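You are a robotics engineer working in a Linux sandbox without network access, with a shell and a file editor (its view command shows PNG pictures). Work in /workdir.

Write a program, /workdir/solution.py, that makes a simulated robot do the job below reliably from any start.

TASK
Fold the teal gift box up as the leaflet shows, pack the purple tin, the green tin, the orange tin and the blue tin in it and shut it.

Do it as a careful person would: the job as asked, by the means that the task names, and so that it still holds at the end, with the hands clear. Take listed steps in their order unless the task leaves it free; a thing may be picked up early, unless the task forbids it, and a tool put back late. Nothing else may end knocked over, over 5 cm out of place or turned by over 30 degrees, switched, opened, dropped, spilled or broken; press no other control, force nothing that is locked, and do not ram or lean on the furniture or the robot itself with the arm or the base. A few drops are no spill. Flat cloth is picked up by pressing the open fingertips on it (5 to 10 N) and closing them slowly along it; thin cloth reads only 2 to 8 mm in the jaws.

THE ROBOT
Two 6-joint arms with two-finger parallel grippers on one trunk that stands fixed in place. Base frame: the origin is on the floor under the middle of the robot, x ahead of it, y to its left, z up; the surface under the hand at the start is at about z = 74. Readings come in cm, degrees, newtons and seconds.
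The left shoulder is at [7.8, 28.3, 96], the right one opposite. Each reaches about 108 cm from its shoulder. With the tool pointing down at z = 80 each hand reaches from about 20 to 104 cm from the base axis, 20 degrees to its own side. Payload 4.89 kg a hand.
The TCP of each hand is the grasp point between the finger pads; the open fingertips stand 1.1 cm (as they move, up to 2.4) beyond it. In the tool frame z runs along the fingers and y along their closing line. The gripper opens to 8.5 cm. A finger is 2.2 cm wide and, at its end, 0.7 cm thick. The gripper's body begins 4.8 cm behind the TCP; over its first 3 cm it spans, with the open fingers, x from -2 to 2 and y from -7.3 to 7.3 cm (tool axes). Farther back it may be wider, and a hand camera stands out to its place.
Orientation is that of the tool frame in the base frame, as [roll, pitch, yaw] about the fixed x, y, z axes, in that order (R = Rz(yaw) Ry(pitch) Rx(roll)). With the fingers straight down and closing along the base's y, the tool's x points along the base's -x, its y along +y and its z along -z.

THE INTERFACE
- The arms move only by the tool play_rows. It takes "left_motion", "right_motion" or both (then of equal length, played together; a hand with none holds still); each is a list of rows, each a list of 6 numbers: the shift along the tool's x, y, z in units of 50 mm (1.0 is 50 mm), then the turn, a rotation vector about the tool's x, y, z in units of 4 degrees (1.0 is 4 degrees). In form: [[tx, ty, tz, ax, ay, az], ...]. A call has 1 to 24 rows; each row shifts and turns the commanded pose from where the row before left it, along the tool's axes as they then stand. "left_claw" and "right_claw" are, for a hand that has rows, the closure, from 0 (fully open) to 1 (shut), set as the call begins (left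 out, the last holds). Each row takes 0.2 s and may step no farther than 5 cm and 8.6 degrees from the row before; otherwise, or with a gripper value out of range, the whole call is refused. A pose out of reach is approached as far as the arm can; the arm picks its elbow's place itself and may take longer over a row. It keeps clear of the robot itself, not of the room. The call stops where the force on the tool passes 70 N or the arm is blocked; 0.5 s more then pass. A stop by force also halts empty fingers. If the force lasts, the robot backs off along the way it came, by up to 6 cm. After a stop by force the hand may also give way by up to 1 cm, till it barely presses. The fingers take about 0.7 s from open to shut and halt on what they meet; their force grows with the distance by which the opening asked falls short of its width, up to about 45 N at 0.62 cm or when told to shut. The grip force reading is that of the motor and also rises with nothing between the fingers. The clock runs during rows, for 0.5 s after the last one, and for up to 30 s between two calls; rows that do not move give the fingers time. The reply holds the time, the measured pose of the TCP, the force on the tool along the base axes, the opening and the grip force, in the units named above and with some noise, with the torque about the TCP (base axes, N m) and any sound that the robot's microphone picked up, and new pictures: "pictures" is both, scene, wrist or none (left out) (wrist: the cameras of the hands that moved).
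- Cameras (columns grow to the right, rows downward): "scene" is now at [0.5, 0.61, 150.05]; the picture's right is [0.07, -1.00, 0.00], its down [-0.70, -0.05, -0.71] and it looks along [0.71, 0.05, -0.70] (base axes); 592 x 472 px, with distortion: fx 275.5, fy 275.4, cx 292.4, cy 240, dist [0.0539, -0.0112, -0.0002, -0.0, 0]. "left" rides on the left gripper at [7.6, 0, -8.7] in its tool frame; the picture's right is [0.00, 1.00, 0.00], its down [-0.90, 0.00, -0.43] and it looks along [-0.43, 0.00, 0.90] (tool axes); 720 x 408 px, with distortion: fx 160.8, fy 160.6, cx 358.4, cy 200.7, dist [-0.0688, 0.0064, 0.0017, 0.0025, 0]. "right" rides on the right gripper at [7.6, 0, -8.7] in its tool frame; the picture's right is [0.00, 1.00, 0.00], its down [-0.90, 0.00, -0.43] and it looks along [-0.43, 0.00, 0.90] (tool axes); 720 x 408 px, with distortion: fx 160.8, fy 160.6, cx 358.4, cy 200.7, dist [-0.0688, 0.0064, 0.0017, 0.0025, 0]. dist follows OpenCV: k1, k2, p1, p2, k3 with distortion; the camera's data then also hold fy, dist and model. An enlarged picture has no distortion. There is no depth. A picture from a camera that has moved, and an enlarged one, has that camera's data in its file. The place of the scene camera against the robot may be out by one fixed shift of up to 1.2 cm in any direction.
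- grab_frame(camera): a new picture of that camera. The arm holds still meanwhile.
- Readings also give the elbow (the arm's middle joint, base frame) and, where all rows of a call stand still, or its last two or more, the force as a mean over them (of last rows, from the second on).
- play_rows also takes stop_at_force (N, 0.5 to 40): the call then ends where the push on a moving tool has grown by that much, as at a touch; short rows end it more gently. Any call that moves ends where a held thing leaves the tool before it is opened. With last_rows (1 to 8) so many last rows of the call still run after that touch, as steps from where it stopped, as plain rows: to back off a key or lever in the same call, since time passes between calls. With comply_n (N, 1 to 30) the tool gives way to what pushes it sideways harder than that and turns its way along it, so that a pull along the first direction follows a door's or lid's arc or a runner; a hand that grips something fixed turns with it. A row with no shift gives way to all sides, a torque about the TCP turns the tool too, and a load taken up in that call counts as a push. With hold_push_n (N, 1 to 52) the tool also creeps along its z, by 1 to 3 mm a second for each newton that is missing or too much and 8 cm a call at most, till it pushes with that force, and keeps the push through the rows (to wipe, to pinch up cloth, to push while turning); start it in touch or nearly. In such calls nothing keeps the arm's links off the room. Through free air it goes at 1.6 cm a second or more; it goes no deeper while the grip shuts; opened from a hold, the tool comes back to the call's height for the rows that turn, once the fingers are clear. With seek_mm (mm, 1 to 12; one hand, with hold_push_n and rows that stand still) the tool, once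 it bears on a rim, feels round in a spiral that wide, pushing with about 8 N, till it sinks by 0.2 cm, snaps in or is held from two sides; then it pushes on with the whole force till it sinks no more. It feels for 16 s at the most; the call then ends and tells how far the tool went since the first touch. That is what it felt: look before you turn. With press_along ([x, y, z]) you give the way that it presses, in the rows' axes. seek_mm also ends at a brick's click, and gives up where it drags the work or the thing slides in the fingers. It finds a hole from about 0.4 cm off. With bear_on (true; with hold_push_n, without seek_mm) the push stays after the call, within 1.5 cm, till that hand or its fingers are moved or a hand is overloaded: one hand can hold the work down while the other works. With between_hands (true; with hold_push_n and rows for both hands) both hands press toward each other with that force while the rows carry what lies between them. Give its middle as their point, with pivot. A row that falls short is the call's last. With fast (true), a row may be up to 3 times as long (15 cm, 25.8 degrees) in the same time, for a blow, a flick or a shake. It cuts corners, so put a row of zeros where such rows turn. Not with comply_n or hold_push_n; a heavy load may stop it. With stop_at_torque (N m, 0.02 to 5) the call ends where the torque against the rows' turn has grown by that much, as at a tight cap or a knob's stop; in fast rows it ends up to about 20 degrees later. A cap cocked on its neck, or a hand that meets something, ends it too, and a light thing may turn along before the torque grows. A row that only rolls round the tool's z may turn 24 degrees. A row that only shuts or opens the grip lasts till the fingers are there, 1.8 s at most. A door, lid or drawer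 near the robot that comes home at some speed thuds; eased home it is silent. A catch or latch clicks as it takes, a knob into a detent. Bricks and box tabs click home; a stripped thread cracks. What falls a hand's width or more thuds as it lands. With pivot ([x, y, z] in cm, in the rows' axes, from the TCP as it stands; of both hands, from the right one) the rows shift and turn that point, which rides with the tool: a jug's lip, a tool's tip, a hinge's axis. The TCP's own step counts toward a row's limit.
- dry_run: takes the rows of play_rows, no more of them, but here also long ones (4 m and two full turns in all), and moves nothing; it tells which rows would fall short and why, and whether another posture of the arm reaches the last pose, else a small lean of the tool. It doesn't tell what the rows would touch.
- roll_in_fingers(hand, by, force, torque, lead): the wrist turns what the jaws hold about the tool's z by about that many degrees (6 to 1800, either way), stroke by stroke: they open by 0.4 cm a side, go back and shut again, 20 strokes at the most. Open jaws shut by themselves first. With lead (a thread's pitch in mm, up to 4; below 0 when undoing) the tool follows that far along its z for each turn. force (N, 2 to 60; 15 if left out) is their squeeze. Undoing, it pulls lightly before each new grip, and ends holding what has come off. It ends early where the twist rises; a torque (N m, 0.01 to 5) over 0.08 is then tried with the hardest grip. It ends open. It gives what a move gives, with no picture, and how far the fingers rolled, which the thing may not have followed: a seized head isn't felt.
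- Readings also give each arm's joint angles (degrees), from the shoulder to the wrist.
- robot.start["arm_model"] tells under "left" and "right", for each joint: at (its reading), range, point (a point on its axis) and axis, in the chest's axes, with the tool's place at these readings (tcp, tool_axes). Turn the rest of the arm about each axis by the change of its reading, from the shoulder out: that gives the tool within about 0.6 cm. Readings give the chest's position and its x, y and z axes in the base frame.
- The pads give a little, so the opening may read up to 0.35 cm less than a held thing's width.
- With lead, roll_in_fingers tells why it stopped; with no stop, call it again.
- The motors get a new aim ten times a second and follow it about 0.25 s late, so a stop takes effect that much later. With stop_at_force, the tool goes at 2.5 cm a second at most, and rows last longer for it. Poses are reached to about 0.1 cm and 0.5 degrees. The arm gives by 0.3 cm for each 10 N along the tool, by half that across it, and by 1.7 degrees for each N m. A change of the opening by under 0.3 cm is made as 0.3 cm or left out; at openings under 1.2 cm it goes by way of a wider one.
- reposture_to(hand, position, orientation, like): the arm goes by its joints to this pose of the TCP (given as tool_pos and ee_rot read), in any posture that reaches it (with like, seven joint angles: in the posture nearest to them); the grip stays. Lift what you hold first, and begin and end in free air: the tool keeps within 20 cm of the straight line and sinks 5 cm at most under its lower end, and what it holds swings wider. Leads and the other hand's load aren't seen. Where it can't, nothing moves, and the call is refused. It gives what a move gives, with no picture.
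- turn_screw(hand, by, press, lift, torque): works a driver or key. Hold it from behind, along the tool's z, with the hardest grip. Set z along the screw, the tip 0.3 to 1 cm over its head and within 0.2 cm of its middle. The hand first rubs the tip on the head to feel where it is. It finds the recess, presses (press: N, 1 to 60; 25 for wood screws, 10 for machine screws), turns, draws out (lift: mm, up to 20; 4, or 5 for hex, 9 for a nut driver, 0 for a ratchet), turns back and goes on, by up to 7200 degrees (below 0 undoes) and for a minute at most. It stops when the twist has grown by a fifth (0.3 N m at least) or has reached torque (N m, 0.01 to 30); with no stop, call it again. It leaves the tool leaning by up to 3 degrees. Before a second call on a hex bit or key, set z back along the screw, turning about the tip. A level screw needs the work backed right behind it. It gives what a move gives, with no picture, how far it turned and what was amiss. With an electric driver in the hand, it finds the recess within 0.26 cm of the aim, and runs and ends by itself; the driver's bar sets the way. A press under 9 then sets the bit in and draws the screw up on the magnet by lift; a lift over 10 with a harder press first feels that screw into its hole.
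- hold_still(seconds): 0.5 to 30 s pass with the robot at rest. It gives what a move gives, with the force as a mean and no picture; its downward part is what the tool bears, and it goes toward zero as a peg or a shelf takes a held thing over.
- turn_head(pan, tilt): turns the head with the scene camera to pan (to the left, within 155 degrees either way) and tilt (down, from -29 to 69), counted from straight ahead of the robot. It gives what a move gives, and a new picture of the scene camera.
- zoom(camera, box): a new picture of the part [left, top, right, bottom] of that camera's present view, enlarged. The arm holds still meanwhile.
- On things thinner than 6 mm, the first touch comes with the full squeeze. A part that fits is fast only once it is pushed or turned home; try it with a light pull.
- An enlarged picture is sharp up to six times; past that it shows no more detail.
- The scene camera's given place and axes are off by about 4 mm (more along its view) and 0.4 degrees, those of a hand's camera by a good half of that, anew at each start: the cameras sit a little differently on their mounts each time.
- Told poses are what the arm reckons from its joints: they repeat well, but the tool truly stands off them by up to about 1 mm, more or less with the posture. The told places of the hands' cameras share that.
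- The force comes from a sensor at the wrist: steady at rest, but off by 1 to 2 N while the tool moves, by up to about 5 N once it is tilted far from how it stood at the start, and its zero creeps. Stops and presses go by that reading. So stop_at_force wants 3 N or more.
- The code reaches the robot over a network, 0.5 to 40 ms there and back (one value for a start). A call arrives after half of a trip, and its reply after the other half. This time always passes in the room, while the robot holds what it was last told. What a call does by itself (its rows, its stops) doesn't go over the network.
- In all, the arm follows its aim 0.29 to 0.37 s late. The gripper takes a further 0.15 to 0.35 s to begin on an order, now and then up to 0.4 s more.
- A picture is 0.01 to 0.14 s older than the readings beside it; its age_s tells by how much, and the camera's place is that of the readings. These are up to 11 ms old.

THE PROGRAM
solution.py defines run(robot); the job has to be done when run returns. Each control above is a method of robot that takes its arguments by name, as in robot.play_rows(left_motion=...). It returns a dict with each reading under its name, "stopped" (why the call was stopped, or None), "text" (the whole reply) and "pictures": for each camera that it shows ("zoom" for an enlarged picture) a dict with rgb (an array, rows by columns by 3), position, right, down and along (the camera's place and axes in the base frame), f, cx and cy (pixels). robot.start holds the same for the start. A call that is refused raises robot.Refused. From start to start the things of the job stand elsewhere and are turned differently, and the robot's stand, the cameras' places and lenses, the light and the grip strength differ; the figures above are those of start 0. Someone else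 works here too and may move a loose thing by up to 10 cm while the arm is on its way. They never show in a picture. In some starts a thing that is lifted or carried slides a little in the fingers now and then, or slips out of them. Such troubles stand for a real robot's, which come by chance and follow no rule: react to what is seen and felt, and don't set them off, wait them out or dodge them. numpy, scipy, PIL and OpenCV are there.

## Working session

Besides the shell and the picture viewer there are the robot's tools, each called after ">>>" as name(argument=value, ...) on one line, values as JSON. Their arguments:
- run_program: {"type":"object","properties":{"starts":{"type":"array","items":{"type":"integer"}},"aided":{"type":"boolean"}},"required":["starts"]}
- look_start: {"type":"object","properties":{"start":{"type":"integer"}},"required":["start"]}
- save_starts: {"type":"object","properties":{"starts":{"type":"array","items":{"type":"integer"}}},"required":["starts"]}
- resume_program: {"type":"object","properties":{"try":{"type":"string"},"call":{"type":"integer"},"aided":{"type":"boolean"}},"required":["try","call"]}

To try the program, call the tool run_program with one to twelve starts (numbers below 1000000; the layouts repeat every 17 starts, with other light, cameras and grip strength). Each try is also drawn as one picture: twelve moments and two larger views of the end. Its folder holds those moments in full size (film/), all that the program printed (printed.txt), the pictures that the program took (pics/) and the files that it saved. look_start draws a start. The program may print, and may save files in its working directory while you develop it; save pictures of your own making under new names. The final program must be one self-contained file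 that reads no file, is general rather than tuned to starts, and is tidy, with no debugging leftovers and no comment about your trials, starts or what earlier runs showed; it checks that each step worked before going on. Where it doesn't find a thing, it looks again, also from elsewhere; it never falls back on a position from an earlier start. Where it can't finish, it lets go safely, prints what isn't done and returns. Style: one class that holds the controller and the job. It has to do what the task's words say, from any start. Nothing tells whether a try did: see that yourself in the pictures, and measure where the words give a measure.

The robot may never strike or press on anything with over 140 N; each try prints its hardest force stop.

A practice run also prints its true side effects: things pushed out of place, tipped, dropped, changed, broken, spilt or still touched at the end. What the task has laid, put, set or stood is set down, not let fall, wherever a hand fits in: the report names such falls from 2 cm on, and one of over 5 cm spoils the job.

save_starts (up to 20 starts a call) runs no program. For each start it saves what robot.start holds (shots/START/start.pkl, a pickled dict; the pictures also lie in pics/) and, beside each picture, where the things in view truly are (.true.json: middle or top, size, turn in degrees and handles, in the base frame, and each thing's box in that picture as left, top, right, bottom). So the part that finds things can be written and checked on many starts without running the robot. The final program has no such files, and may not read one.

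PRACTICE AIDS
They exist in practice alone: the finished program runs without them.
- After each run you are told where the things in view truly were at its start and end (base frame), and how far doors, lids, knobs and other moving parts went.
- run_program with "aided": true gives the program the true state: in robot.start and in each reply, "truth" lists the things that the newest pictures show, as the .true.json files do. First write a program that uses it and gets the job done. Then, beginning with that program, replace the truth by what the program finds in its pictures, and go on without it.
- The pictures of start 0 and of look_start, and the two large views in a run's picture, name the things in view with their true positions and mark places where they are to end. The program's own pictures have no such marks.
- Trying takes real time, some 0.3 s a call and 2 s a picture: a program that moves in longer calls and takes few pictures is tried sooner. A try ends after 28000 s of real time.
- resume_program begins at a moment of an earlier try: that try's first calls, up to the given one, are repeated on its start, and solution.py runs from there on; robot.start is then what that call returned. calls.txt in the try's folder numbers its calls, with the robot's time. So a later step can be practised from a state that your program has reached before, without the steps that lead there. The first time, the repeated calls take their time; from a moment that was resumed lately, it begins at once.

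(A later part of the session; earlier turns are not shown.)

```bash
cd /workdir/dev; cat base.py; cat f1.py; cat f2.py
```

```text
import numpy as np, pickle, cv2, time
from scipy.spatial.transform import Rotation as Rot
np.set_printoptions(precision=2,floatmode='fixed', suppress=True, linewidth=200)
UP=np.array([0,0,1.])
def unit(v):
    v=np.asarray(v,float); return v/np.linalg.norm(v)
def rot(axis,deg): return Rot.from_rotvec(unit(axis)*np.radians(deg)).as_matrix()
def frame(z,y=None,x=None):
    z=unit(z)
    if y is not None:
        y=np.asarray(y,float); y=unit(y-z*(y@z)); x=np.cross(y,z)
    else:
        x=np.asarray(x,float); x=unit(x-z*(x@z)); y=np.cross(z,x)
    return np.column_stack([x,y,z])
DOWN=frame([0,0,-1],[0,1,0])
class Base:
    def __init__(s,robot):
        s.robot=robot; s.r=robot.start; s.truth={}; s.cmd={}
        s.take(robot.start)
        s.cams={c:s.robot.start['pictures'].get(c) or s.robot.grab_frame(camera=c)['pictures'][c] for c in ('scene','left','right')}
        for h in('left','right'): s.cmd[h]=s.pose(h)
    def take(s,r):
        if 'left_tool_pos' in r and 'right_tool_pos' in r: s.r=r
        else: s.r={**s.r,**r}
        for t in r.get('truth',[]) or []: s.truth[t['name'].replace('teal gift box ','')]=t
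        return r
    def pose(s,h):
        return np.array(s.r[h+'_tool_pos'],float), Rot.from_euler('xyz',s.r[h+'_ee_rot'],degrees=True).as_matrix()
    def force(s,h): return np.array(s.r[h+'_ft_force'],float)
    def rows(s,a,b,n):
        (p0,R0),(p1,R1)=a,b
        w=Rot.from_matrix(R0.T@R1).as_rotvec()/n
        out=[];R=R0
        for i in range(n):
            out.append([*map(float,R.T@(p1-p0)/n/5),*map(float,np.degrees(w)/4)])
            R=R@Rot.from_rotvec(w).as_matrix()
        return out
    def path(s,paths,step=3.0,turn=8.0,claw={},hold=0,measured=False,**kw):
        """paths: hand -> list of (p,R)"""
        cur={h:(s.pose(h) if measured else s.cmd[h]) for h in paths}
        rows={h:[] for h in paths}
        N=max(len(v) for v in paths.values())
        for i in range(N):
            nxt={h:(np.array(v[min(i,len(v)-1)][0],float),v[min(i,len(v)-1)][1]) for h,v in paths.items()}
            n=1
            for h in paths:
                d=np.linalg.norm(nxt[h][0]-cur[h][0]); a=np.degrees(Rot.from_matrix(cur[h][1].T@nxt[h][1]).magnitude())
                n=max(n,int(np.ceil(d/step-1e-6)),int(np.ceil(a/turn-1e-6)))
            for h in paths: rows[h]+=s.rows(cur[h],nxt[h],n)
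            cur=nxt
        for h in paths: rows[h]+=[[0.]*6]*hold
        T=len(rows[h]); pics=kw.pop('pictures',None)
        for i in range(0,T,24):
            a={h+'_motion':rows[h][i:i+24] for h in paths}
            a.update({h+'_claw':float(c) for h,c in claw.items()})
            if pics and i+24>=T: a['pictures']=pics
            r=s.take(s.robot.play_rows(**a,**kw))
            if r['stopped']:
                if 'as much as was asked' not in r['stopped']: print('  stopped:',r['stopped'])
                for h in paths: s.cmd[h]=s.pose(h)
                return r
            if 'out of reach' in r['text']:
                print('  short:',[l for l in r['text'].split('\n') if 'out of reach' in l])
                for h in paths: s.cmd[h]=s.pose(h)
                return r
        for h in paths: s.cmd[h]=cur[h]
        return r
    def go(s,h,p,R=None,claw=None,**kw):
        return s.path({h:[(p,s.cmd[h][1] if R is None else R)]},claw={} if claw is None else {h:claw},**kw)
    def by(s,h,d,**kw): return s.go(h,s.cmd[h][0]+np.array(d,float),**kw)
    def say(s,tag,*hs):
        for h in hs or('left','right'):
            print(f"{tag} t={s.r['clock']:.0f} {h[0]} p={s.pose(h)[0]} cmd={s.cmd[h][0]} F={s.force(h)} w={s.r[h+'_width']} g={s.r[h+'_finger_force']}")
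    def angles(s):
        return ' '.join(f"{k}={t['now']:.0f}" for k,t in s.truth.items() if 'now' in t and abs(t['now'])>0.5)
    def boxframe(s):
        t=s.truth['teal gift box']; s.C=np.array([*t['centre'][:2],74.]); s.B=rot(UP,t['yaw'])
    def W(s,x,y,z): return s.C+s.B@np.array([x,y,z],float)
    def D(s,x,y,z): return s.B@np.array([x,y,z],float)
    def aim(s,cam,p,half=40,aspect=0.8):
        """zoom about a world point"""
        if cam=='scene': c=s.cams['scene']; o=np.array(c['position']); M=np.array([c['right'],c['down'],c['along']])
        else:
            c=s.cams[cam]; q,R=s.pose(cam); o=q+R@[7.6,0,-8.7]; M=np.array([[0,1,0],[-.9026,0,-.4305],[-.4305,0,.9026]])@R.T; aspect=0.567
        v=M@(np.array(p)-o); u=c['cx']+c['f']*v[0]/v[2]; w=c['cy']+c['f']*v[1]/v[2]
        return s.take(s.robot.zoom(camera=cam,box=[int(u-half),int(w-half*aspect),int(u+half),int(w+half*aspect)]))

    def park(s,h): return s.go(h,[50,45 if h=='left' else -45,102],DOWN,step=4.5)

    def boxpose(s):
        t=s.truth['teal gift box']; return f"{t['centre']} {t['yaw']} {t['tilt']}"
    def rep(s,tag,h):
        print(f"{tag} t={s.r['clock']:.0f} {h[0]} tip={s.B.T@(s.pose(h)[0]+s.pose(h)[1][:,2]*tiplen(s.r[h+'_width'])-s.C)} F={s.B.T@np.array(s.r.get(h+'_mean force',s.force(h)))} w={s.r[h+'_width']} oF={s.B.T@s.force('left' if h=='right' else 'right')} | {s.angles()} {s.boxpose()}")
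def tiplen(w): return float(np.interp(w,[0,2.12,4.23,6.44,8.53],[2.36,2.38,2.19,1.77,1.1]))
def tip(p,R,w=0): return np.array(p)-R[:,2]*tiplen(w)
def bear(b,h,n,rows=6):
    R=b.cmd[h][1]
    r=b.take(b.robot.play_rows(**{h+'_motion':[[0]*6]*rows},hold_push_n=n,bear_on=True,press_along=list(map(float,R.T@[0,0,-1]))))
    return r
def sind(a): return np.sin(np.radians(a))
def cosd(a): return np.cos(np.radians(a))
class Fold(Base):
    F,K='right','left'
    def mean(s,h): return np.array(s.r.get(h+'_mean force',s.force(h)),float)
    def A(s,k): return s.truth[k]['now'] if k in s.truth else float('nan')
    def show(s,p=None,half=45):
        s.aim('scene',s.W(0,0,2) if p is None else p,half)
    def hold(s,h,x,y,lean,w=6.4,n=35,z=.27,high=8):
        D,W=s.D,s.W; sg=np.sign(lean)
        R=rot(D(1,0,0),-lean)@frame([0,0,-1],x=D(0,sg,0))
        s.go(h,tip(W(x,y,high),R,w),R,claw=1-w/8.53,step=4.5)
        s.go(h,tip(W(x,y,z+1.1*sind(abs(lean))+.1),R,w)); bear(s,h,n)
    def crack(s,h,H,u,L,R,N=19,Fz=7,amax=40,shrink=.1,rows=5,high=7,tries=3):
        off=R[:,2]*tiplen(0)-u*.7
        E=H+u*L; E[2]=74
        s.go(h,E+u*1.0+UP*high-off,R,claw=1,step=4.5)
        s.go(h,E+u*1.0+UP*.6-off,hold=2); F0=s.mean(h)
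        s.path({h:[(E+u*1.0-UP*Fz/21-off,R),(E-u*.3-UP*Fz/21-off,R)]},step=.6,hold=2)
        log=''
        for i in range(6):
            F=s.mean(h)-F0; q=s.pose(h)[0]+off-E
            log+=f" (N{F@u:.0f} Z{F[2]:.0f} u{q@u:.2f} z{q[2]:.2f})"
            if F@u>N-2 and F[2]>Fz*.5: break
            s.by(h,-u*np.clip((N-F@u)/18,-.3,.6)-UP*np.clip((Fz-F[2])/21,-.3,.4),hold=2)
        p0=s.cmd[h][0].copy(); p0[2]=s.pose(h)[0][2]
        r=lambda a:L-shrink*min(1,a/20)
        P=[(p0+UP*r(a)*sind(a)-u*(L-r(a)*cosd(a)),R) for a in amax*np.linspace(0,1,rows)]
        s.path({h:P},hold=2); F=s.mean(h)-F0
        print(f"  crack{log} -> N{F@u:.1f} Z{F[2]:.1f}",s.angles())
        if F@u<4:
            assert tries>1
            s.by(h,u*3+UP); return s.crack(h,H,u,L,R,N+2,Fz+3,amax,shrink,rows,3,tries-1)
        return q@u,F0
    def onface(s,P,u,a,L,R,gap=0,over=1.45):
        """tool position with the shut fingers' back on a panel that hinges at P and stands at angle a"""
        d=u*cosd(a)+UP*sind(a); n=u*sind(a)-UP*cosd(a)
        if a<=90: t=P+d*L+n*(.135+gap)+u*1.4-UP*over
        else:
            f=min((-1.4*u+.55*UP,-.7*u),key=lambda f:f@n)
            t=P+d*(L-over+.55)+n*(.135+gap)-f
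        t[2]=max(t[2],74.4)
        return tip(t,R)
    def onside(s,H,u,a,L,R,over=1.2):
        d=u*cosd(a)+UP*sind(a); n=u*sind(a)-UP*cosd(a)
        t=H+d*L+n*.135+u*1.1-UP*over if a<=90 else H+d*(L-over)+n*.135+u*1.1
        return tip(t,R)
    def flap(s,h,H,u,L,cam,top,wait,name,N=19,shift=0,cam2=None,firm=0):
        R=frame([0,0,-1],x=cam)
        m,F0=s.crack(h,H,u,L,R,N,amax=40)
        H=H+u*(m+.15)+cam*shift
        R2=frame([0,0,-1],x=cam2)
        at=lambda a:s.onside(H,u,a,L,R2)
        P=lambda r,z:tip(H+u*(r+1.1)+UP*(z-.135),R2)
        s.path({h:[(P(L+1,2),R),(P(L+1,2),R2)]},turn=8.5); print('  cracked',s.A(name))
        s.path({h:[(P(L+.5,.15),R2),(P(L-.3,.15),R2),(P(L-.9,.15),R2),(P(L-1,.6),R2)]+[(at(a),R2) for a in np.linspace(45,top,9)]},hold=2); print('  top:',s.A(name),s.B.T@(s.mean(h)-F0))
        while top<175 and firm and np.linalg.norm(s.mean(h)-F0)<firm:
            top+=4; s.go(h,at(top),hold=2); print('  firm',top,s.A(name),s.B.T@(s.mean(h)-F0),s.A(name.replace('side','front ear')))
        if wait: s.take(s.robot.hold_still(seconds=wait)); print('  held',s.A(name),s.B.T@(s.mean(h)-F0))
        s.path({h:[(at(a),R2) for a in np.linspace(top,60,6)]+[(at(60)+u*.5+UP*4,R2)]}); print('  rest:',s.A(name),s.angles(),s.boxpose(),s.r['clock'])
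    def side(s,sx,top=140,wait=8,firm=10.5):
        s.boxframe()
        s.flap(s.F,s.W(sx*8.1,-.5,.135),s.D(sx,0,0),4.35,s.D(0,-1,0),top,wait,('left' if sx<0 else 'right')+' side',shift=2,cam2=s.D(-1,0,0),firm=firm)
    def ear(s,h,sx,sy,top=150,wait=3):
        s.boxframe(); D,W=s.D,s.W
        sn='left' if sx<0 else 'right'; name=sn+(' front ear' if sy<0 else ' back ear')
        a=s.A(sn+' side'); z=2.3
        assert a>55
        R=frame([0,0,-1],x=D(0,sy,0))
        H=W(sx*(8.1+3.0/np.tan(np.radians(a))),sy*8.4,z)
        def at(e,gap=0):
            d=D(-sx*sind(e),sy*cosd(e),0); n=D(sx*cosd(e),sy*sind(e),0)
            hw=1.1*abs(n@R[:,0])+1.3*abs(n@R[:,1])
            return tip(H+d*3.4+n*(hw+.135+gap),R)
        s.go(h,at(0,1.3)+UP*5,R,claw=1,step=4.5)
        s.go(h,at(0,1.3),hold=2); F0=s.mean(h)
        s.path({h:[(at(e),R) for e in np.linspace(0,top,13)]},hold=2); print('  ear top:',s.A(name),s.B.T@(s.mean(h)-F0),s.A(sn+' side'))
        if wait: s.take(s.robot.hold_still(seconds=wait))
        s.path({h:[(at(e),R) for e in np.linspace(top,65,6)]+[(at(65)+UP*5,R)]}); print('  rest:',s.angles(),s.boxpose(),s.r['clock'])
    def chain(s,H,u,t1,b):
        d=lambda a:u*cosd(a)+UP*sind(a)
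        return H+4.35*d(t1)+.6*d(t1+min(90,.6*b))
    def fa(s): return ' '.join(f"{s.A(k):.0f}" for k in('front wall','wall top','inner wall'))+' | '+' '.join(f"{s.A(k):.0f}" for k in('left side','right side','left front ear','right front ear'))
    def front(s):
        s.boxframe(); D,W=s.D,s.W; h=s.F
        u=D(0,-1,0); H=W(0,-8.65,.135); R=frame([0,0,-1],x=D(-1,0,0)); R2=frame([0,0,-1],x=u)
        m,F0=s.crack(h,H+u*4.35,u,4.8,R,N=19,amax=42)
        H=H+u*(m+.15)
        P=lambda r,z:tip(H+u*(r+1.1)+UP*(z-.135),R2)
        at=lambda t1,b,o=1.2:s.onside(s.chain(H,u,t1,b),u,t1+b,4.2,R2,o)
        s.path({h:[(P(10.2,2.5),R),(P(10.2,2.5),R2)]},turn=8.5); print('  cracked',s.fa())
        s.path({h:[(P(9.7,.15),R2),(P(8.9,.15),R2),(P(8.2,.15),R2),(P(8.0,.7),R2)]},hold=2); print('  in',s.B.T@(s.mean(h)-F0),s.fa())
        for seg in ([(5,42,2),(15,42,2.3),(30,40,2.3)],[(45,35,2.3),(60,28,2.2)],[(75,20,2),(88,15,1.8)],[(90,30,1.6),(90,50,1.4),(90,70,1.3)]):
            s.path({h:[(at(*v),R2) for v in seg]},step=.8,hold=2); print('  ',seg[-1],s.B.T@(s.mean(h)-F0),s.fa(),s.boxpose())
    def roll(s):
        s.boxframe(); D,W=s.D,s.W; h=s.F
        def st(w,yI,z,lam,hold=1,**k):
            R=frame(D(0,sind(lam),-cosd(lam)),x=D(-1,0,0))
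            r=s.go(h,tip(W(0,yI-w/2*cosd(lam),z-w/2*sind(lam)),R,w),R,claw=1-w/8.53,step=.6,hold=hold,**k)
            print(f"  w{w} y{yI} z{z}",s.r[h+'_width'],s.r[h+'_finger_force'],s.B.T@s.mean(h),s.fa(),s.boxpose(),[l for l in r['text'].split('\n') if 'sound' in l or 'click' in l])
        st(0,-6.0,6.0,12,turn=8.5)
        for w in (1.7,3.4,5.0): st(w,-5.9+.4*w/5,6.1,15)
        st(5.0,-5.4,5.5,30,turn=5); st(5.0,-6.0,5.2,33); st(5.0,-6.7,4.8,35); s.show(W(0,-5,2),30)
        st(4.3,-6.6,3.9,28); st(3.3,-6.9,3.0,20); s.show(W(0,-5,2),30)
        st(2.3,-7.2,2.2,10); st(1.5,-7.5,1.8,3); s.show(W(0,-5,2),30)
        R=frame([0,0,-1],x=D(-1,0,0))
        r=s.go(h,tip(W(0,-8.4,1.8),R,1),R,claw=1,hold=4); print(s.r[h+'_width'],s.B.T@s.mean(h),s.fa(),r['text'][-200:])
        for i in range(4):
            r=s.by(h,-UP*.3,hold=2); print(s.r[h+'_width'],s.B.T@s.mean(h),s.fa(),r['text'].split('head pan')[1])
        r=s.by(h,UP*.3,hold=4,claw=.6); print(s.r[h+'_width'],s.B.T@s.mean(h),s.fa(),r['text'].split('head pan')[1])
        s.show(W(0,-5,2),30)
class Fold2(Fold):
    def ear(s,h,sx,sy,top=150,wait=3,z=1.2,r=4.0,lean=13):
        s.boxframe(); D,W=s.D,s.W
        sn='left' if sx<0 else 'right'; name=sn+(' front ear' if sy<0 else ' back ear')
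        a=s.A(sn+' side'); assert a>55
        H=W(sx*(8.1+z/np.tan(np.radians(a))),sy*8.4,z)
        def at(e,gap=0,up=0):
            d=D(-sx*sind(e),sy*cosd(e),0); n=D(sx*cosd(e),sy*sind(e),0)
            R=frame(-UP*cosd(lean)-n*sind(lean),x=D(-1,0,0))
            hw=1.1*abs(n@R[:,0])+1.25*abs(n@R[:,1])
            return tip(H+d*r+n*(hw+.135+gap)+UP*up,R),R
        s.path({h:[at(0,1.5,6)]},claw={h:1},step=4.5)
        s.path({h:[at(0,1.5)]},hold=2); F0=s.mean(h)
        for e0,e1 in((0,30),(30,70),(70,top)):
            s.path({h:[at(e) for e in np.linspace(e0,e1,int((e1-e0)/12)+2)]},hold=2); print('  ear',e1,s.A(name),s.B.T@(s.mean(h)-F0),s.A(sn+' side'))
        if wait: s.take(s.robot.hold_still(seconds=wait))
        s.path({h:[at(e) for e in np.linspace(top,65,6)]+[at(65,0,5)]}); print('  rest:',s.angles(),s.boxpose(),s.r['clock'])
    def snd(s,r): return [l for l in r['text'].split('\n') if 'sound' in l or 'click' in l or 'hear' in l]
    def press(s):
        s.boxframe(); D,W=s.D,s.W; h=s.F; u=D(0,-1,0)
        s.rep('now',h); F0=np.zeros(3)
        def st(y,z,lam=0):
            R=frame(D(0,sind(lam),-cosd(lam)),x=u)
            r=s.go(h,tip(W(0,y,z)+R[:,0]*1.1,R),R,step=.5,hold=2); print(f'  y{y} z{z}',s.B.T@s.mean(h),s.fa(),s.snd(r))
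        st(-6.8,5.6); st(-7.0,5.0); st(-7.1,4.5); st(-7.1,4.0); st(-7.1,3.5);st(-7.1,3.0); s.rep('now',h); s.show(W(0,-5,2),30)
    def st(s,w,yI,z,lam,hold=1,**k):
        D,W=s.D,s.W; h=s.F
        R=frame(D(0,sind(lam),-cosd(lam)),x=D(-1,0,0))
        r=s.go(h,tip(W(0,yI-w/2*cosd(lam),z-w/2*sind(lam)),R,w),R,claw=1-w/8.53,step=.6,hold=hold,**k)
        print(f"  w{w} y{yI} z{z}",s.r[h+'_width'],s.r[h+'_finger_force'],s.B.T@s.mean(h),s.fa(),s.snd(r))
    def roll2(s):
        s.boxframe(); D,W=s.D,s.W; h=s.F; st=s.st
        s.go(h,tip(W(0,-7.8,5.0),s.cmd[h][1]),hold=2); print(s.fa())
        st(0,-7.0,5.1,12,turn=8.5)
        for w in (1.7,3.4,5.0): st(w,-7.0+.6*w/5,5.1,15)
        st(5.0,-6.4,4.8,30,turn=5); st(5.0,-6.5,4.4,35); s.show(W(0,-5,2),30)
        st(4.3,-6.5,3.7,28); st(3.3,-6.9,2.9,20)
        st(2.3,-7.2,2.2,10); st(1.5,-7.5,1.8,3); s.show(W(0,-5,2),30)
        R=frame([0,0,-1],x=D(-1,0,0))
        r=s.go(h,tip(W(0,-8.4,1.8),R,1),R,claw=1,hold=4); print(s.r[h+'_width'],s.B.T@s.mean(h),s.fa(),s.snd(r))
        for i in range(3):
            r=s.by(h,-UP*.3,hold=2); print(s.r[h+'_width'],s.B.T@s.mean(h),s.fa(),s.snd(r))
        r=s.by(h,UP*.3,hold=4,claw=.6); print(s.r[h+'_width'],s.B.T@s.mean(h),s.fa(),s.snd(r))
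        s.show(W(0,-5,2),30)
    def roll3(s):
        s.boxframe(); D,W=s.D,s.W; h=s.F; st=s.st
        st(4.0,-5.6,2.2,0); st(4.0,-5.3,0.9,0,hold=3); s.show(W(0,-5,2),30)
        for w in (2.6,2.0,1.5,1.0,0.5,0):
            st(w,-8.95+max(w,.9),0.9+(2.6-w)*.15,0,hold=3)
        s.show(W(0,-5,2),30)
        for i in range(2):
            r=s.by(h,-UP*.3,hold=2); print(s.r[h+'_width'],s.B.T@s.mean(h),s.fa(),s.snd(r))
        r=s.by(h,UP*.3,hold=4,claw=.5); print(s.r[h+'_width'],s.B.T@s.mean(h),s.fa(),s.snd(r))
        s.show(W(0,-5,2),30)
    def home(s):
        s.boxframe(); D,W=s.D,s.W; h=s.F
        R=s.cmd[h][1]
        s.go(h,tip(W(0,-8.3,6.5),R)); s.go(h,tip(W(0,-8.3,5.2),R),claw=1,hold=4)
        for z in (4.2,3.6,3.0,2.5,5.5):
            r=s.go(h,tip(W(0,-8.3,z),R),hold=2,step=.5); print(z,s.B.T@s.mean(h),s.fa(),repr(r['text'].split('head pan')[1]),r['text'][:80].split('\n')[0])
        s.go(h,tip(W(0,-20,14),R)); s.show(W(0,-5,2),30)
    def unhold(s,h):
        p,R=s.pose(h); s.cmd[h]=(p,R)
        for i in range(3):
            r=s.go(h,p+UP*8)
            if not r['stopped']: break
    def wing(s,sx,top=170,wait=8):
        s.boxframe()
        s.flap(s.K,s.W(sx*7.75,23,.135),s.D(sx,0,0),3.5,s.D(0,1,0),top,wait,('left' if sx<0 else 'right')+' lid wing',N=21,cam2=s.D(-1,0,0),firm=9)
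    def lidflap(s,top=170,wait=8):
        s.boxframe()
        s.flap(s.K,s.W(0,29.25,.135),s.D(0,1,0),3.35,s.D(-1,0,0),top,wait,'lid flap',N=21,cam2=s.D(0,1,0),firm=9)
    def la(s): return ' '.join(f"{s.A(k):.0f}" for k in('back wall','lid','lid flap','left lid wing','right lid wing','left back ear','right back ear'))+' '+s.boxpose()
    def holdfront(s,n=20,lam=35):
        s.boxframe(); D,W=s.D,s.W; h=s.F
        R=frame(D(0,sind(lam),-cosd(lam)),x=D(0,-1,0))
        at=lambda z:tip(W(0,-8.785,z)+R[:,0]*.55,R)
        s.go(h,at(12),R,claw=1); s.go(h,at(4.9))
        r=s.take(s.robot.play_rows(**{h+'_motion':[[0]*6]*6},hold_push_n=n,bear_on=True,press_along=list(map(float,R.T@D(0,sind(15),-cosd(15))))))
        s.rep('front',h)
    def raiselid(s):
        s.boxframe(); D,W=s.D,s.W; h=s.K; u=D(0,1,0)
        R=frame([0,0,-1],x=u); H=W(0,8.65,.135); L=20.6+.135
        at=lambda a,pre,over:tip(H+u*(L*cosd(a)+1.1-pre)+UP*(L*sind(a)-over),R)
        s.go(h,at(0,-1.5,-6),R,claw=1); s.go(h,at(0,-1.5,0),hold=2); F0=s.mean(h)
        s.go(h,at(0,.4,0),hold=2); print(s.B.T@(s.mean(h)-F0),s.la())
        s.path({h:[(at(a,.4,o),R) for a,o in((3,.1),(6,.3),(10,.6),(15,1.2))]},hold=2); print(s.B.T@(s.mean(h)-F0),s.la())
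        for seg in((20,30,40),(50,60,70),(80,90,95)):
            s.path({h:[(at(a,0,2),R) for a in seg]},hold=2); print(s.B.T@(s.mean(h)-F0),s.la())
        s.show(W(0,5,8),60)
        H=W(0,8.65,4.485)
        for seg in((100,110,120),(130,140,150),(160,),(165,),(170,),(175,),(178,),(180,),(182,)):
            r=s.path({h:[(s.onside(H,u,a,16.25,R,3),R) for a in seg]},hold=2); print(seg,s.B.T@(s.mean(h)-F0),s.la(),s.snd(r))
            if seg[-1] in(150,170,182): s.show(W(0,0,4),40)
    def raiselid(s):
        s.boxframe(); D,W=s.D,s.W; h=s.K; u=D(0,1,0)
        H=W(0,8.65,.135); L=20.6+.135
        def at(a,lam,over,pre,up=0):
            R=frame(-UP*cosd(lam)-u*sind(lam),x=u)
            C=H+(u*cosd(a)+UP*sind(a))*(L-pre)+UP*up
            return tip(C+R[:,2]*over+R[:,0]*1.1,R),R
        def on(H,a,r,lam):
            R=frame(-UP*cosd(lam)-u*sind(lam),x=u)
            return tip(H+(u*cosd(a)+UP*sind(a))*r+(u*sind(a)-UP*cosd(a))*.135+R[:,0]*1.1,R),R
        s.path({h:[at(0,0,0,-1.5,6)]},claw={h:1}); s.path({h:[at(0,0,0,-1.5)]},hold=2); F0=s.mean(h)
        s.path({h:[at(0,0,0,.35)]},hold=2); print(s.B.T@(s.mean(h)-F0),s.la())
        for seg in([(3,10,.1,.35),(6,25,.3,.3)],[(9,40,1.2,.1),(12,45,2.5,0)],[(20,45,3.3,0),(30,45,3.5,.1),(40,45,3.5,.1)]):
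            s.path({h:[at(*v) for v in seg]},hold=2); print(s.B.T@(s.mean(h)-F0),s.la())
        for seg in([(50,17,45),(60,16.5,45),(70,16,35)],[(80,16,25),(90,16,15),(100,16,10)],[(110,16,0)]):
            s.path({h:[on(H,*v) for v in seg]},hold=2); print(s.B.T@(s.mean(h)-F0),s.la())
        s.show(W(0,5,8),60)
        H=W(0,8.65,4.485)
        for seg in((120,),(130,140,150),(160,),(165,),(170,),(175,),(178,),(180,),(182,)):
            r=s.path({h:[on(H,a,13,0) for a in seg]},hold=2); print(seg,s.B.T@(s.mean(h)-F0),s.la(),s.snd(r))
            if seg[-1] in(150,170,182): s.show(W(0,0,4),40)
    def must(s,paths,**k):
        for i in range(4):
            r=s.path(paths,**k)
            if 'out of reach' in r['text']: raise RuntimeError('reach')
            if not r['stopped']: return r
            if 'left the tool' not in r['stopped']: raise RuntimeError(r['stopped'])
            paths={h:v[-1:] for h,v in paths.items()}
        return r
    def raiselid(s):
        s.boxframe(); D,W=s.D,s.W; h=s.K; u=D(0,1,0)
        H=W(0,8.65,.135); L=20.6
        def at(a,lam,pull=0,up=0):
            R=frame(-UP*cosd(lam)+u*sind(lam),x=D(-1,0,0))
            C=H+(u*cosd(a)+UP*sind(a))*(L+pull)+UP*up
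            return tip(C-R[:,2]*.8,R),R
        def on(H,a,r,lam):
            R=frame(-UP*cosd(lam)-u*sind(lam),x=u)
            return tip(H+(u*cosd(a)+UP*sind(a))*r+(u*sind(a)-UP*cosd(a))*.135+R[:,0]*1.1,R),R
        s.must({h:[at(0,8,0,5)]},claw={h:.55}); s.must({h:[at(0,8)]},hold=2); F0=s.mean(h)
        s.must({h:[at(0,8)]},claw={h:1},hold=4); print(s.r[h+'_width'],s.B.T@(s.mean(h)-F0),s.la())
        for seg in((5,10,15),(25,35),(45,55)):
            s.must({h:[at(a,8+a*.8,.15) for a in seg]},hold=2); print(s.r[h+'_width'],s.B.T@(s.mean(h)-F0),s.la())
        s.must({h:[at(a,8+a*.8) for a in(45,35,25)]}); s.must({h:[at(25,28)]},claw={h:.55},hold=3); s.must({h:[at(25,28,0,6)]}); print(s.la())
        s.must({h:[on(H,25,27,50)]},claw={h:1}); s.must({h:[on(H,10,22,50),on(H,13,17,50)]},hold=2); F0=s.mean(h)
        for seg in([(25,17,50),(40,17,48)],[(50,17,45),(60,16.5,45),(70,16,35)],[(80,16,25),(90,16,15),(100,16,10)],[(110,16,0)]):
            s.must({h:[on(H,*v) for v in seg]},hold=2); print(s.B.T@(s.mean(h)-F0),s.la())
        s.show(W(0,5,8),60)
        H=W(0,8.65,4.485)
        for seg in((120,),(130,140,150),(160,),(165,),(170,),(175,),(178,),(180,),(182,)):
            r=s.must({h:[on(H,a,13,0) for a in seg]},hold=2); print(seg,s.B.T@(s.mean(h)-F0),s.la(),s.snd(r))
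            if seg[-1] in(150,170,182): s.show(W(0,0,4),40)
    def on(s,H,a,r,lam):
        u=s.D(0,1,0); R=frame(-UP*cosd(lam)-u*sind(lam),x=u)
        return tip(H+(u*cosd(a)+UP*sind(a))*r+(u*sind(a)-UP*cosd(a))*.135+R[:,0]*1.1,R),R
    def raiselid(s):
        s.boxframe(); D,W=s.D,s.W; h=s.K; u=D(0,1,0); on=s.on
        H=W(0,8.65,.135); L=20.6
        def at(a,lam,pull=0,up=0):
            R=frame(-UP*cosd(lam)+u*sind(lam),x=D(-1,0,0))
            C=H+(u*cosd(a)+UP*sind(a))*(L+pull)+UP*up
            return tip(C-R[:,2]*.8,R),R
        s.must({h:[at(0,10,0,5)]},claw={h:.55}); s.must({h:[at(0,10)]},hold=2); F0=s.mean(h)
        s.must({h:[at(0,10)]},claw={h:1},hold=4); print(s.r[h+'_width'],s.B.T@(s.mean(h)-F0),s.la())
        for seg in((5,10,15),(25,35),(45,55)):
            s.must({h:[at(a,10+a,.35) for a in seg]},hold=2); print(s.r[h+'_width'],s.B.T@(s.mean(h)-F0),s.la())
        s.take(s.robot.hold_still(seconds=2))
        s.must({h:[at(a,10+a) for a in(45,35,25)]}); s.must({h:[at(25,35)]},claw={h:.55},hold=3); s.must({h:[at(25,35,0,6)]}); print(s.la())
        s.must({h:[on(H,25,27,55)]},claw={h:1}); s.must({h:[on(H,10,22,55)]},hold=2); F0=s.mean(h)
        for seg in([(14,15,55)],[(25,14,55),(40,14.5,52)],[(50,15,48),(60,15.5,45),(70,16,35)],[(80,16.5,25),(90,17,15),(100,17.5,10)]):
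            s.must({h:[on(H,*v) for v in seg]},hold=2); print(s.B.T@(s.mean(h)-F0),s.la())
        s.show(W(0,5,8),60)
        s.take(s.robot.hold_still(seconds=2))
        s.must({h:[on(H,*v) for v in[(80,16.5,25),(60,16.5,45),(45,17,50),(40,24,50)]]}); print(s.la())
    def close(s):
        s.boxframe(); D,W=s.D,s.W; h=s.K; u=D(0,1,0); on=s.on
        H=W(0,8.65,.135)
        s.must({h:[on(H,35,20,50),on(H,42,13.5,50)]},hold=2); F0=s.mean(h)
        for seg in([(55,13.3,48),(70,13.5,35)],[(80,13.7,25),(90,14,15),(100,14.3,10)]):
            s.must({h:[on(H,*v) for v in seg]},hold=2); print(s.B.T@(s.mean(h)-F0),s.la())
        H=W(0,8.65,4.485)
        for seg in((115,),(125,),(135,),(145,),(155,),(165,),(170,),(175,),(178,),(180,),(182,)):
            r=s.must({h:[on(H,a,10.2+(a-105)*.03,0) for a in seg]},hold=2); print(seg,s.B.T@(s.mean(h)-F0),s.la(),s.snd(r))
            if seg[-1] in(145,170,182): s.show(W(0,0,4),40)
    def raiselid(s,psi=50):
        s.boxframe(); D,W=s.D,s.W; h=s.K
        H=W(0,8.65,.135); es=D(0,1,0); ed=D(sind(10),0,cosd(10))
        back=es*cosd(psi)+ed*sind(psi); R0=frame(-back,x=es*sind(psi)-ed*cosd(psi))
        def at(a,out=0):
            T=rot(D(1,0,0),a); R=T@R0
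            return tip(H+T@(D(-7.75,13.85,0)+ed*1.5+back*out),R),R
        s.must({h:[at(0,7)]},claw={h:.6}); s.must({h:[at(0)]},hold=2); F0=s.mean(h)
        s.must({h:[at(0)]},claw={h:1},hold=4); print(s.r[h+'_width'],s.B.T@(s.mean(h)-F0),s.la())
        for seg in((8,16,24,32,40),(48,56,64,72,80),(88,)):
            s.must({h:[at(a) for a in seg]},hold=2); print(s.r[h+'_width'],s.B.T@(s.mean(h)-F0),s.la())
        s.show(W(0,5,8),60)
        s.must({h:[at(a) for a in(80,72,64,56,48,42)]}); s.must({h:[at(42)]},claw={h:.6},hold=3); s.must({h:[at(42,7)]}); print(s.la())
    def close(s):
        s.boxframe(); D,W=s.D,s.W; h=s.K; u=D(0,1,0); on=s.on
        H=W(0,8.65,.135); a0=s.A('back wall')
        s.must({h:[(s.cmd[h][0]+UP*4+u*12,s.cmd[h][1]),on(H,a0-8,27,55)]},claw={h:1})
        s.must({h:[on(H,a0-16,22,55),on(H,a0-12,13.5,55)]},hold=2); F0=s.mean(h); print(s.la())
        for seg in([(a0,13,55),(60,13.2,48),(70,13.4,38)],[(80,13.6,28),(90,13.8,18),(100,14,10)]):
            s.must({h:[on(H,*v) for v in seg]},hold=2); print(s.B.T@(s.mean(h)-F0),s.la())
        H=W(0,8.65,4.485)
        for seg in((115,),(125,),(135,),(145,),(155,),(165,),(170,),(175,),(178,),(180,),(182,)):
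            r=s.must({h:[on(H,a,10.+(a-105)*.03,0) for a in seg]},hold=2); print(seg,s.B.T@(s.mean(h)-F0),s.la(),s.snd(r))
            if seg[-1] in(145,170,182): s.show(W(0,0,4),40)
    def guide(s,lam,sink,x=2,e=1.2):
        D,W=s.D,s.W
        R=frame(D(0,sind(lam),-cosd(lam)),x=D(0,-1,0))
        return tip(W(x,-8.785,4.62-sink)+R[:,0]*(1.1-e),R),R
    def close(s):
        s.boxframe(); D,W=s.D,s.W; h=s.K; u=D(0,1,0); F=s.F
        on=lambda H,*v:s.on(H+D(-2,0,0),*v)
        s.must({F:[s.guide(35,-7)]},claw={F:1}); s.must({F:[s.guide(35,-.5),s.guide(35,.7)]},hold=2); s.rep('guide',F)
        H=W(0,8.65,.135); a0=s.A('back wall')
        s.must({h:[(s.cmd[h][0]+UP*4+u*12,s.cmd[h][1]),on(H,a0-8,27,55)]},claw={h:1})
        s.must({h:[on(H,a0-16,22,55),on(H,a0-12,13.5,55)]},hold=2); F0=s.mean(h); print(s.la())
        s.must({h:[on(H,*v) for v in[(a0,13,55),(60,13.2,48),(70,13.4,40),(80,13.6,35),(90,13.8,35),(100,14,35)]]},hold=2); print(s.B.T@(s.mean(h)-F0),s.la())
        H=W(0,8.65,4.485)
        def lid(a):
            R=frame(-UP*cosd(35)-u*sind(35),x=u); n=u*sind(a)-UP*cosd(a)
            c=min((R[:,0]*1.1,-R[:,0]*1.1),key=lambda c:c@n)
            return tip(H+D(-2,0,0)+(u*cosd(a)+UP*sind(a))*(10+(a-105)*.015)+n*.135-c,R),R
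        s.must({h:[lid(a) for a in(115,125,135,145,152,158)]},hold=2); print(s.B.T@(s.mean(h)-F0),s.la()); s.show(W(0,-3,6),35)
        s.must({F:[s.guide(l,.8) for l in(28,21,14,7,0)]},hold=2); s.rep('guide',F); s.show(W(0,-3,6),35)
        for a in(163,168,173):
            s.must({h:[lid(a)]},hold=2); print(a,s.B.T@(s.mean(h)-F0),s.la())
        s.show(W(0,-3,6),35)
        s.must({F:[s.guide(l,.8) for l in(7,14,21,28)]+[s.guide(35,-7)]})
        for a in(177,180,183,186):
            r=s.must({h:[lid(a)]},hold=2); print(a,s.B.T@(s.mean(h)-F0),s.la(),s.snd(r))
        s.must({h:[lid(178),lid(140)]}); s.show(W(0,-3,6),35); print(s.la())
        for i in range(3):
            s.take(s.robot.hold_still(seconds=10)); s.show(W(0,-3,6),35); print(s.A('lid'),s.la())
```

```bash
cd /workdir/dev; tail -n 30 e1.py e2.py e3.py e4.py r.py | cut -c1-220; ls old; cat ../runs/048_start3/printed.txt | cut -c1-200; cat kin.py
```

```text
==> e1.py <==
    b.park('right')
    for y in (-8,7,22):
        o=b.W(-2,y,22)
        h='left' if y>0 else 'right'
        if h=='left': b.park('right')
        else: b.park('left')
        r=b.go(h,o-R@[7.6,0,-8.7],R,hold=2,claw=0); b.say('look',h)
        for x in (-9,0,9): b.aim(h,b.W(x,y,0),110)
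    # touch the table with shut fingers, see how the commanded pose carries over
    h='left'
    b.go(h,b.W(-5,45,12),DOWN,claw=1)
    b.go(h,b.W(-5,45,3.5),hold=3); b.say('above',h)
    r=b.by(h,[0,0,-3],step=0.2,stop_at_force=4); b.say('touch',h); print(r['text'])
    for i in range(4):
        b.by(h,[0,0,-.1],hold=3); b.say('press',h)
    for i in range(3):
        b.by(h,[0,0,0],hold=3); b.say('stay',h)
    for i in range(7):
        b.by(h,[0,0,.1],hold=3); b.say('up',h)
    for c in (0,0.25,0.5,0.75):
        b.go(h,b.W(-5,45,3.0),hold=5,claw=c); r=b.by(h,[0,0,-3],step=0.2,stop_at_force=4); b.say('touch',h)
    for ax,a in (([0,1,0],30),([0,1,0],-30),([1,0,0],30),([1,0,0],45),([0,1,0],-45)):
        b.go(h,b.W(-5,45,3.2),rot(ax,a)@DOWN,hold=5,claw=1);b.say('tilt',h); r=b.by(h,[0,0,-3],step=0.2,stop_at_force=4); b.say(f'touch {ax} {a}',h); b.by(h,[0,0,2])
    b.go(h,[68,8,92],DOWN,claw=0)
    Rr=frame([0,1,0],x=[0,0,1])@rot([0,1,0],25.5)
    o=np.array([68,-20,96.]); b.go('right',o-Rr@[7.6,0,-8.7],Rr); b.say('side')
    for RR in (DOWN,rot(UP,90)@DOWN):
      for c in (0,1):
        b.go('left',[68,8,92],RR,claw=c,hold=4); b.say('view','left')
        b.aim('right',[68,8,99],110); b.aim('right',[68,8,94],50)

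==> e2.py <==
        w=8.53*(1-claw)
        RR=rot(D(0,1,0),-lean)@(frame([0,0,-1],x=D(0,-1,0)) if face!='side' else frame([0,0,-1],x=D(-1,0,0)))
        def off(R,w):
            o=R[:,2]*tiplen(w)
            if face=='side': return o-R[:,0]*1.1
            sg=np.sign(R[:,1]@D(1,0,0))
            return o+sg*R[:,1]*(-w/2 if face=='in' else w/2+.7)
        def pad():
            p,R=b.pose('right'); return b.B.T@(p+off(R,b.r['right_width'])-b.C)
        b.go('right',W(-13.0,-3.5,3)-off(RR,w),RR,claw=claw,hold=2)
        b.go('right',W(-13.0,-3.5,.5)-off(RR,w),hold=2); F0=np.array(b.r['right_mean force'])
        b.by('right',[0,0,-.5-press+max(0,.7*np.sin(np.radians(lean)))],step=.3,hold=2); z0=pad()[2]; f0=b.force('right')[2]
        b.by('right',D(.6,0,0))
        for i in range(12):
            b.by('right',D(.2,0,0),hold=2)
            F=b.force('right')-F0
            if F@D(-1,0,0)>N+.3*F[2]: break
        p0=b.cmd['right'][0].copy()+[0,0,press]
        out=f"{face} w{w:.1f} lean{lean} press{press}({f0:.0f}N z{z0:.2f}) N{N} n{i} Fz{F[2]:.0f} pad{pad()}:"
        for a in (0,5,10,15,20,25,30,35,40,45):
            if a>amax: break
            r=np.radians(a)
            b.go('right',p0+D(L*(1-np.cos(r)),0,L*np.sin(r)),hold=2,step=.5)
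            q=np.radians(b.truth['left side']['now']); F=-b.B.T@(np.array(b.r['right_mean force'])-F0)
            out+=f" [{np.degrees(q):.0f} T{F[0]*np.sin(q)+F[2]*np.cos(q):.1f} N{F[0]*np.cos(q)-F[2]*np.sin(q):.0f} s{pad()[2]-L*np.sin(q):.2f}]"
            if a>5 and np.degrees(q)<a/3: break
        b.by('right',D(-2.5,0,0),hold=2); print(out,'rest',b.truth['left side']['now'])
        return b.truth['left side']['now']
    for v in (('out',1,0,.1,15,20),('out',1,-3,.1,15,20),('in',.4,4,.3,12,20),('in',.4,4,.3,16,20),('side',1,-3,.1,15,20),('in',.4,4,.3,16,45),('out',1,0,.1,20,45),('side',1,0,.1,24,45)):
        if trial(*v)>8: break

==> e3.py <==
def run(robot):
    b=Base(robot); b.boxframe(); W,D=b.W,b.D
    b.by('right',[0,0,5]); b.by('left',[0,0,3],measured=True)
    RL=rot(D(1,0,0),-35)@frame([0,0,-1],x=D(0,1,0))
    b.go('left',tip(W(3.5,3,1.5),RL,6.4),RL); b.by('left',[0,0,-2],step=.2,stop_at_force=4); bear(b,'left',35)
    b.boxframe()
    RR=frame([0,0,-1],x=D(-1,0,0)); L=4.35
    def at(a):
        r=np.radians(a)
        if a<=90: return tip(W(-8.1-L*np.cos(r)-.135*np.sin(r)-1.1,-3,max(.3,L*np.sin(r)-1.1)),RR)
        return tip(W(-8.1-3.3*np.cos(r)-.135*np.sin(r)-1.1,-3,.135+3.3*np.sin(r)-.135*np.cos(r)),RR)
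    b.go('right',tip(W(-14.5,-3,8),RR),RR,claw=1); b.go('right',tip(W(-14.5,-3,.7),RR),hold=2); F0=np.array(b.r['right_mean force'])
    def rep(tag):
        q=np.radians(b.truth['left side']['now']); F=-b.B.T@(np.array(b.r['right_mean force'])-F0)
        print(f"{tag} a={np.degrees(q):.1f} T{F[0]*np.sin(q)+F[2]*np.cos(q):.1f} F={F}",b.truth['teal gift box']['centre'])
    for top,wait in ((124,0),(124,10),(124,10),(124,20),(124,30),(124,60),(124,120)):
        a0=b.truth['left side']['now']
        A=np.linspace(a0-5,top,8)
        b.path({'right':[(at(a),RR) for a in A]},hold=2); rep(f'to {top}')
        while wait>0: b.take(robot.hold_still(seconds=min(wait,30))); wait-=30; rep(' waited')
        b.path({'right':[(at(a),RR) for a in np.linspace(top,max(top-75,20),8)]},hold=2); rep('    off'); print(b.r['clock'],b.angles())
    for i in range(4): b.take(robot.hold_still(seconds=30)); rep('later')

==> e4.py <==
def run(robot):
    b=Base(robot); b.boxframe(); W,D=b.W,b.D
    R=frame([0,0,-1],x=D(-1,0,0))
    b.park('left')
    for depth in (.15,.4):
        b.boxframe();R=frame([0,0,-1],x=D(-1,0,0))
        b.go('right',tip(W(0,4,3),R,8.53),R,claw=0); b.go('right',tip(W(0,4,.27-depth),R,8.53),step=.8,hold=2); b.rep('press','right')
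        b.by('right',D(3,0,0),step=.5); b.rep('drag','right')
        b.go('right',b.cmd['right'][0],rot(UP,12)@R,turn=3); b.rep('turn','right')
        b.by('right',[0,0,3])
    b.boxframe()
    RL=rot(D(1,0,0),-15)@frame([0,0,-1],x=D(-1,0,0)); RR=rot(D(1,0,0),15)@frame([0,0,-1],x=D(-1,0,0))
    def P(zz): return {'left':[(tip(W(0,22,zz),RL),RL)],'right':[(tip(W(0,-4,zz),RR),RR)]}
    b.path(P(6),claw={'left':1,'right':1}); b.path(P(1.2)); b.path(P(.45-.25),step=.5,hold=2); b.rep('two','left'); b.rep('two','right')
    pts={'left':[],'right':[]}
    C0=b.C.copy();B0=b.B.copy()
    for i in range(1,11):
        b.C=C0+np.array([-4,5,0])*i/10; b.B=rot(UP,2*i)@B0
        for h,v in P(.2).items(): pts[h]+=v
    b.path(pts); b.rep('moved','left'); b.rep('moved','right'); print('want',b.C,np.degrees(np.arctan2(b.B[1,0],b.B[0,0])))
    b.path(P(8))

==> r.py <==
def run(robot):
    import pickle
    b=Base(robot); out={}
    def keep(k,r): out[k]=list(r['pictures'].values())[0]
    b.path({'left':[([42,58,104],DOWN)],'right':[([42,-58,104],DOWN)]},step=4.5)
    r=b.take(robot.turn_head(pan=0,tilt=45)); keep('scene',r); b.cams['scene']=out['scene']
    b.boxframe(); out['truth']=dict(b.truth)
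    keep('blank',b.aim('scene',b.W(0,7,0),95))
    keep('L',b.aim('scene',[78,32,74],85)); keep('R',b.aim('scene',[78,-32,74],85))
    mid=b.W(0,0,0); h='right' if mid[1]<0 else 'left'
    for sg in(1,-1):
        R=frame([0,0,-1],x=[0,sg,0])
        b.go(h,mid+[0,0,24]+[0,sg*8,0]-R@[7.6,0,-8.7],R,step=4.5,claw=1); keep(f'hand{sg}',b.take(robot.grab_frame(camera=h)))
        b.go(h,b.cmd[h][0],DOWN)
    b.go(h,[42,58 if h=='left' else -58,104],DOWN,step=4.5)
    for h,names in(('left',('green','blue')),('right',('purple','orange'))):
        for n in names:
            if n+' tin' not in b.truth: continue
            p=np.array(b.truth[n+' tin']['centre']); R=frame([.42,0,-.9],x=[-1,0,0])
            b.go(h,p-R[:,2]*11,R,step=4.5,claw=0); keep(n,b.take(robot.grab_frame(camera=h))); out[n+' truth']=b.truth[n+' tin']
            b.by(h,[0,0,6])
        b.go(h,[42,58 if h=='left' else -58,104],DOWN,step=4.5)
    out['end']=dict(b.truth)
    pickle.dump(out,open('data.pkl','wb'))
  crack (N10 Z8 u0.03 z0.00) (N20 Z6 u-0.11 z0.01) -> N13.9 Z7.8 left lid wing=100 right lid wing=102 left back ear=83 right back ear=81 lid flap=46 left side=89 right side=92 inner wall=87 wall top=9
  cracked 19.5
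  top: 97.0 [0.74 4.77 0.30]
  rest: 49.2 left lid wing=100 right lid wing=102 left back ear=83 right back ear=81 lid flap=49 left side=89 right side=92 inner wall=87 wall top=92 [72.7, -8.7, 74.2] -14.0 0 323.6
  stopped: stopped in row 3 (right hand): the held thing left the tool; the commanded pose is now the measured one
0.29 [-0.80 -0.34  0.80] 0 -0 49 100 102 83 81 [72.7, -8.7, 74.1] -14.0 0
0.29 [-0.53  1.00 -3.12] 39 2 49 100 102 83 85 [72.7, -8.7, 74.1] -14.0 0
0.29 [-2.02  0.60 -2.59] 80 -0 49 99 102 83 89 [72.7, -8.6, 74.1] -14.0 0
0.29 [-0.32  0.46 -0.61] 88 0 49 99 102 83 89 [72.7, -8.6, 74.1] -14.0 0
32 -1 49 100 102 84 83 [72.7, -8.6, 74.1] -14.0 0
  stopped: stopped in row 3 (right hand): the held thing left the tool; the commanded pose is now the measured one
guide t=352 r tip=[ 2.03 -8.76  4.47] F=[-1.65 -0.21 11.00] w=0.0 oF=[-0.27  0.66  0.80] | lid=-1 back wall=32 left lid wing=100 right lid wing=102 left back ear=84 right back ear=83 lid flap=49 left 
31 -1 49 100 102 84 83 [72.7, -8.6, 74.1] -14.0 0
[-0.39  0.98  0.07] 91 14 49 100 102 84 83 [72.7, -8.6, 74.4] -14.0 1
[-0.27  0.53  0.38] 91 68 49 100 102 84 83 [72.7, -8.6, 74.1] -14.0 0
guide t=364 r tip=[ 2.11 -8.79  4.53] F=[-2.48 -5.43 14.77] w=0.0 oF=[0.20 3.35 3.50] | lid=67 back wall=91 left lid wing=100 right lid wing=102 left back ear=84 right back ear=83 lid flap=93 left sid
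163 [-0.69  2.81  2.82] 91 72 97 100 102 84 83 [72.8, -8.6, 74.1] -14.0 0
168 [-0.72  1.64  2.41] 91 78 96 100 102 84 83 [72.8, -8.6, 74.1] -14.0 0
173 [-0.28  0.38  1.40] 91 87 91 100 102 84 83 [72.8, -8.6, 74.1] -14.0 0
177 [-0.69  0.59  1.28] 91 90 88 100 101 84 83 [72.8, -8.6, 74.1] -13.0 0 []
180 [-0.34  0.66  0.96] 91 93 86 100 101 84 83 [72.8, -8.7, 74.1] -13.0 0 []
183 [-0.88 -0.53  3.06] 91 95 84 99 101 84 83 [72.8, -8.7, 74.1] -13.0 0 []
186 [-3.95 -0.18 13.60] 91 95 84 99 101 84 83 [72.8, -8.7, 74.1] -13.0 0 []
87 95 84 99 101 89 83 [72.8, -8.6, 74.1] -13.0 0
95.0 87 95 84 99 101 89 83 [72.8, -8.6, 74.1] -13.0 0
95.0 87 95 84 99 101 89 83 [72.8, -8.6, 74.1] -13.0 0
95.0 87 95 84 99 101 89 83 [72.8, -8.6, 74.1] -13.0 0
class Kin:
    def __init__(s,model,chest):
        k=[0,1,3,4,5,6]
        s.at=np.array(model['at'])[k]; s.lim=np.array(model['range'])[k]
        s.pt=np.array(model['point'])[k]+chest; s.ax=np.array(model['axis'])[k]; s.ax/=np.linalg.norm(s.ax,axis=1)[:,None]
        s.tcp=np.array(model['tcp'])+chest; s.R0=Rot.from_matrix(np.array(model['tool_axes']).T).as_matrix()
    def fk(s,q):
        R=np.eye(3);t=np.zeros(3);P=[];A=[]
        for i in range(6):
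            p=R@s.pt[i]+t;a=R@s.ax[i];P.append(p);A.append(a)
            M=cv2.Rodrigues(a*np.radians(q[i]-s.at[i]))[0]
            R=M@R;t=M@(t-p)+p
        return R@s.tcp+t,R@s.R0,np.array(P),np.array(A)
    def ik(s,p,R,q,it=40):
        q=np.array(q,float)
        for _ in range(it):
            p1,R1,P,A=s.fk(q)
            e=np.r_[p-p1,20*cv2.Rodrigues(R@R1.T)[0].ravel()]
            n=np.linalg.norm(e)
            if n<0.02: break
            if n>15: e*=15/n
            J=np.vstack([np.cross(A,p1-P).T,20*A.T])
            q=q+np.degrees(J.T@np.linalg.solve(J@J.T+2*np.eye(6),e))
            q[2]=np.clip(q[2],*s.lim[2])
        return q,n
```

View /workdir/start0/pics/000_scene.png

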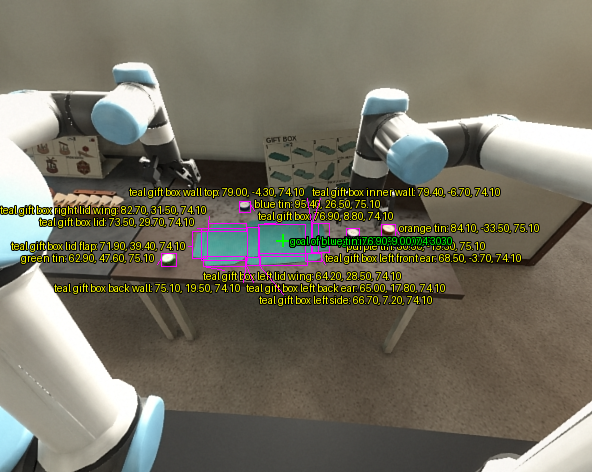

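```bash
cd /workdir; ls pics | head -50; ls runs/048_start3; python3 - <<'E'
import json,glob
for n in range(17):
    T={}
    for f in glob.glob(f'shots/{n}/pics/*.true.json'):
        d=json.load(open(f))
        d=d if isinstance(d,list) else d.get('things',d)
        for t in d: T[t['name']]=t
    s=f"{n}: "
    for k,t in T.items():
        if 'centre' in t and (k=='teal gift box' or 'gift box' not in k): s+=f"{k[:9]}({t['centre'][0]:.0f},{t['centre'][1]:.0f}"+(f",{t['yaw']:.0f}" if k=='teal gift box' else '')+") "
    print(s)
E
```

```text
a.png
all_scene.png
data.png
leaflet.png
m.png
rect.png
t.png
tops.png
calls.txt
film
film.png
pics
printed.txt
solution.py
0: teal gift(77,9,9) purple ti(81,-19) green tin(63,48) orange ti(84,-34) blue tin(95,26) 
1: teal gift(76,-12,32) purple ti(70,-38) green tin(75,32) orange ti(72,-46) blue tin(79,22) 
2: teal gift(74,-7,-22) purple ti(88,-25) green tin(65,29) orange ti(77,-38) blue tin(74,31) 
3: teal gift(72,-8,-13) purple ti(62,-35) green tin(78,32) orange ti(87,-35) blue tin(89,24) 
4: teal gift(77,-9,-1) purple ti(78,-34) green tin(66,30) orange ti(92,-32) blue tin(76,43) 
5: teal gift(70,-7,25) purple ti(94,-33) green tin(82,15) orange ti(77,-38) blue tin(74,26) 
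6: teal gift(76,-8,-12) purple ti(87,-31) green tin(78,31) orange ti(82,-48) blue tin(89,32) 
7: teal gift(74,7,-48) purple ti(69,-32) green tin(75,33) orange ti(74,-18) blue tin(88,41) 
8: teal gift(79,-15,22) purple ti(68,-38) green tin(70,24) orange ti(94,-39) blue tin(81,30) 
9: teal gift(74,3,172) purple ti(81,-37) green tin(77,30) orange ti(68,-40) blue tin(96,27) 
10: teal gift(74,-10,9) purple ti(76,-34) green tin(88,29) orange ti(88,-35) blue tin(91,19) 
11: teal gift(78,-9,14) purple ti(82,-33) green tin(72,30) orange ti(74,-36) blue tin(89,32) 
12: teal gift(77,-23,-2) purple ti(65,-40) green tin(85,28) orange ti(88,-47) blue tin(68,16) 
13: teal gift(76,4,-13) purple ti(68,-19) green tin(84,48) orange ti(76,-25) blue tin(72,41) 
14: teal gift(76,4,177) purple ti(93,-25) green tin(82,44) orange ti(67,-35) blue tin(69,32) 
15: teal gift(72,-5,37) purple ti(65,-29) green tin(91,31) orange ti(85,-32) blue tin(75,24) 
16: teal gift(72,7,86) purple ti(65,-12) green tin(90,27) orange ti(57,-18) blue tin(105,24) 
```

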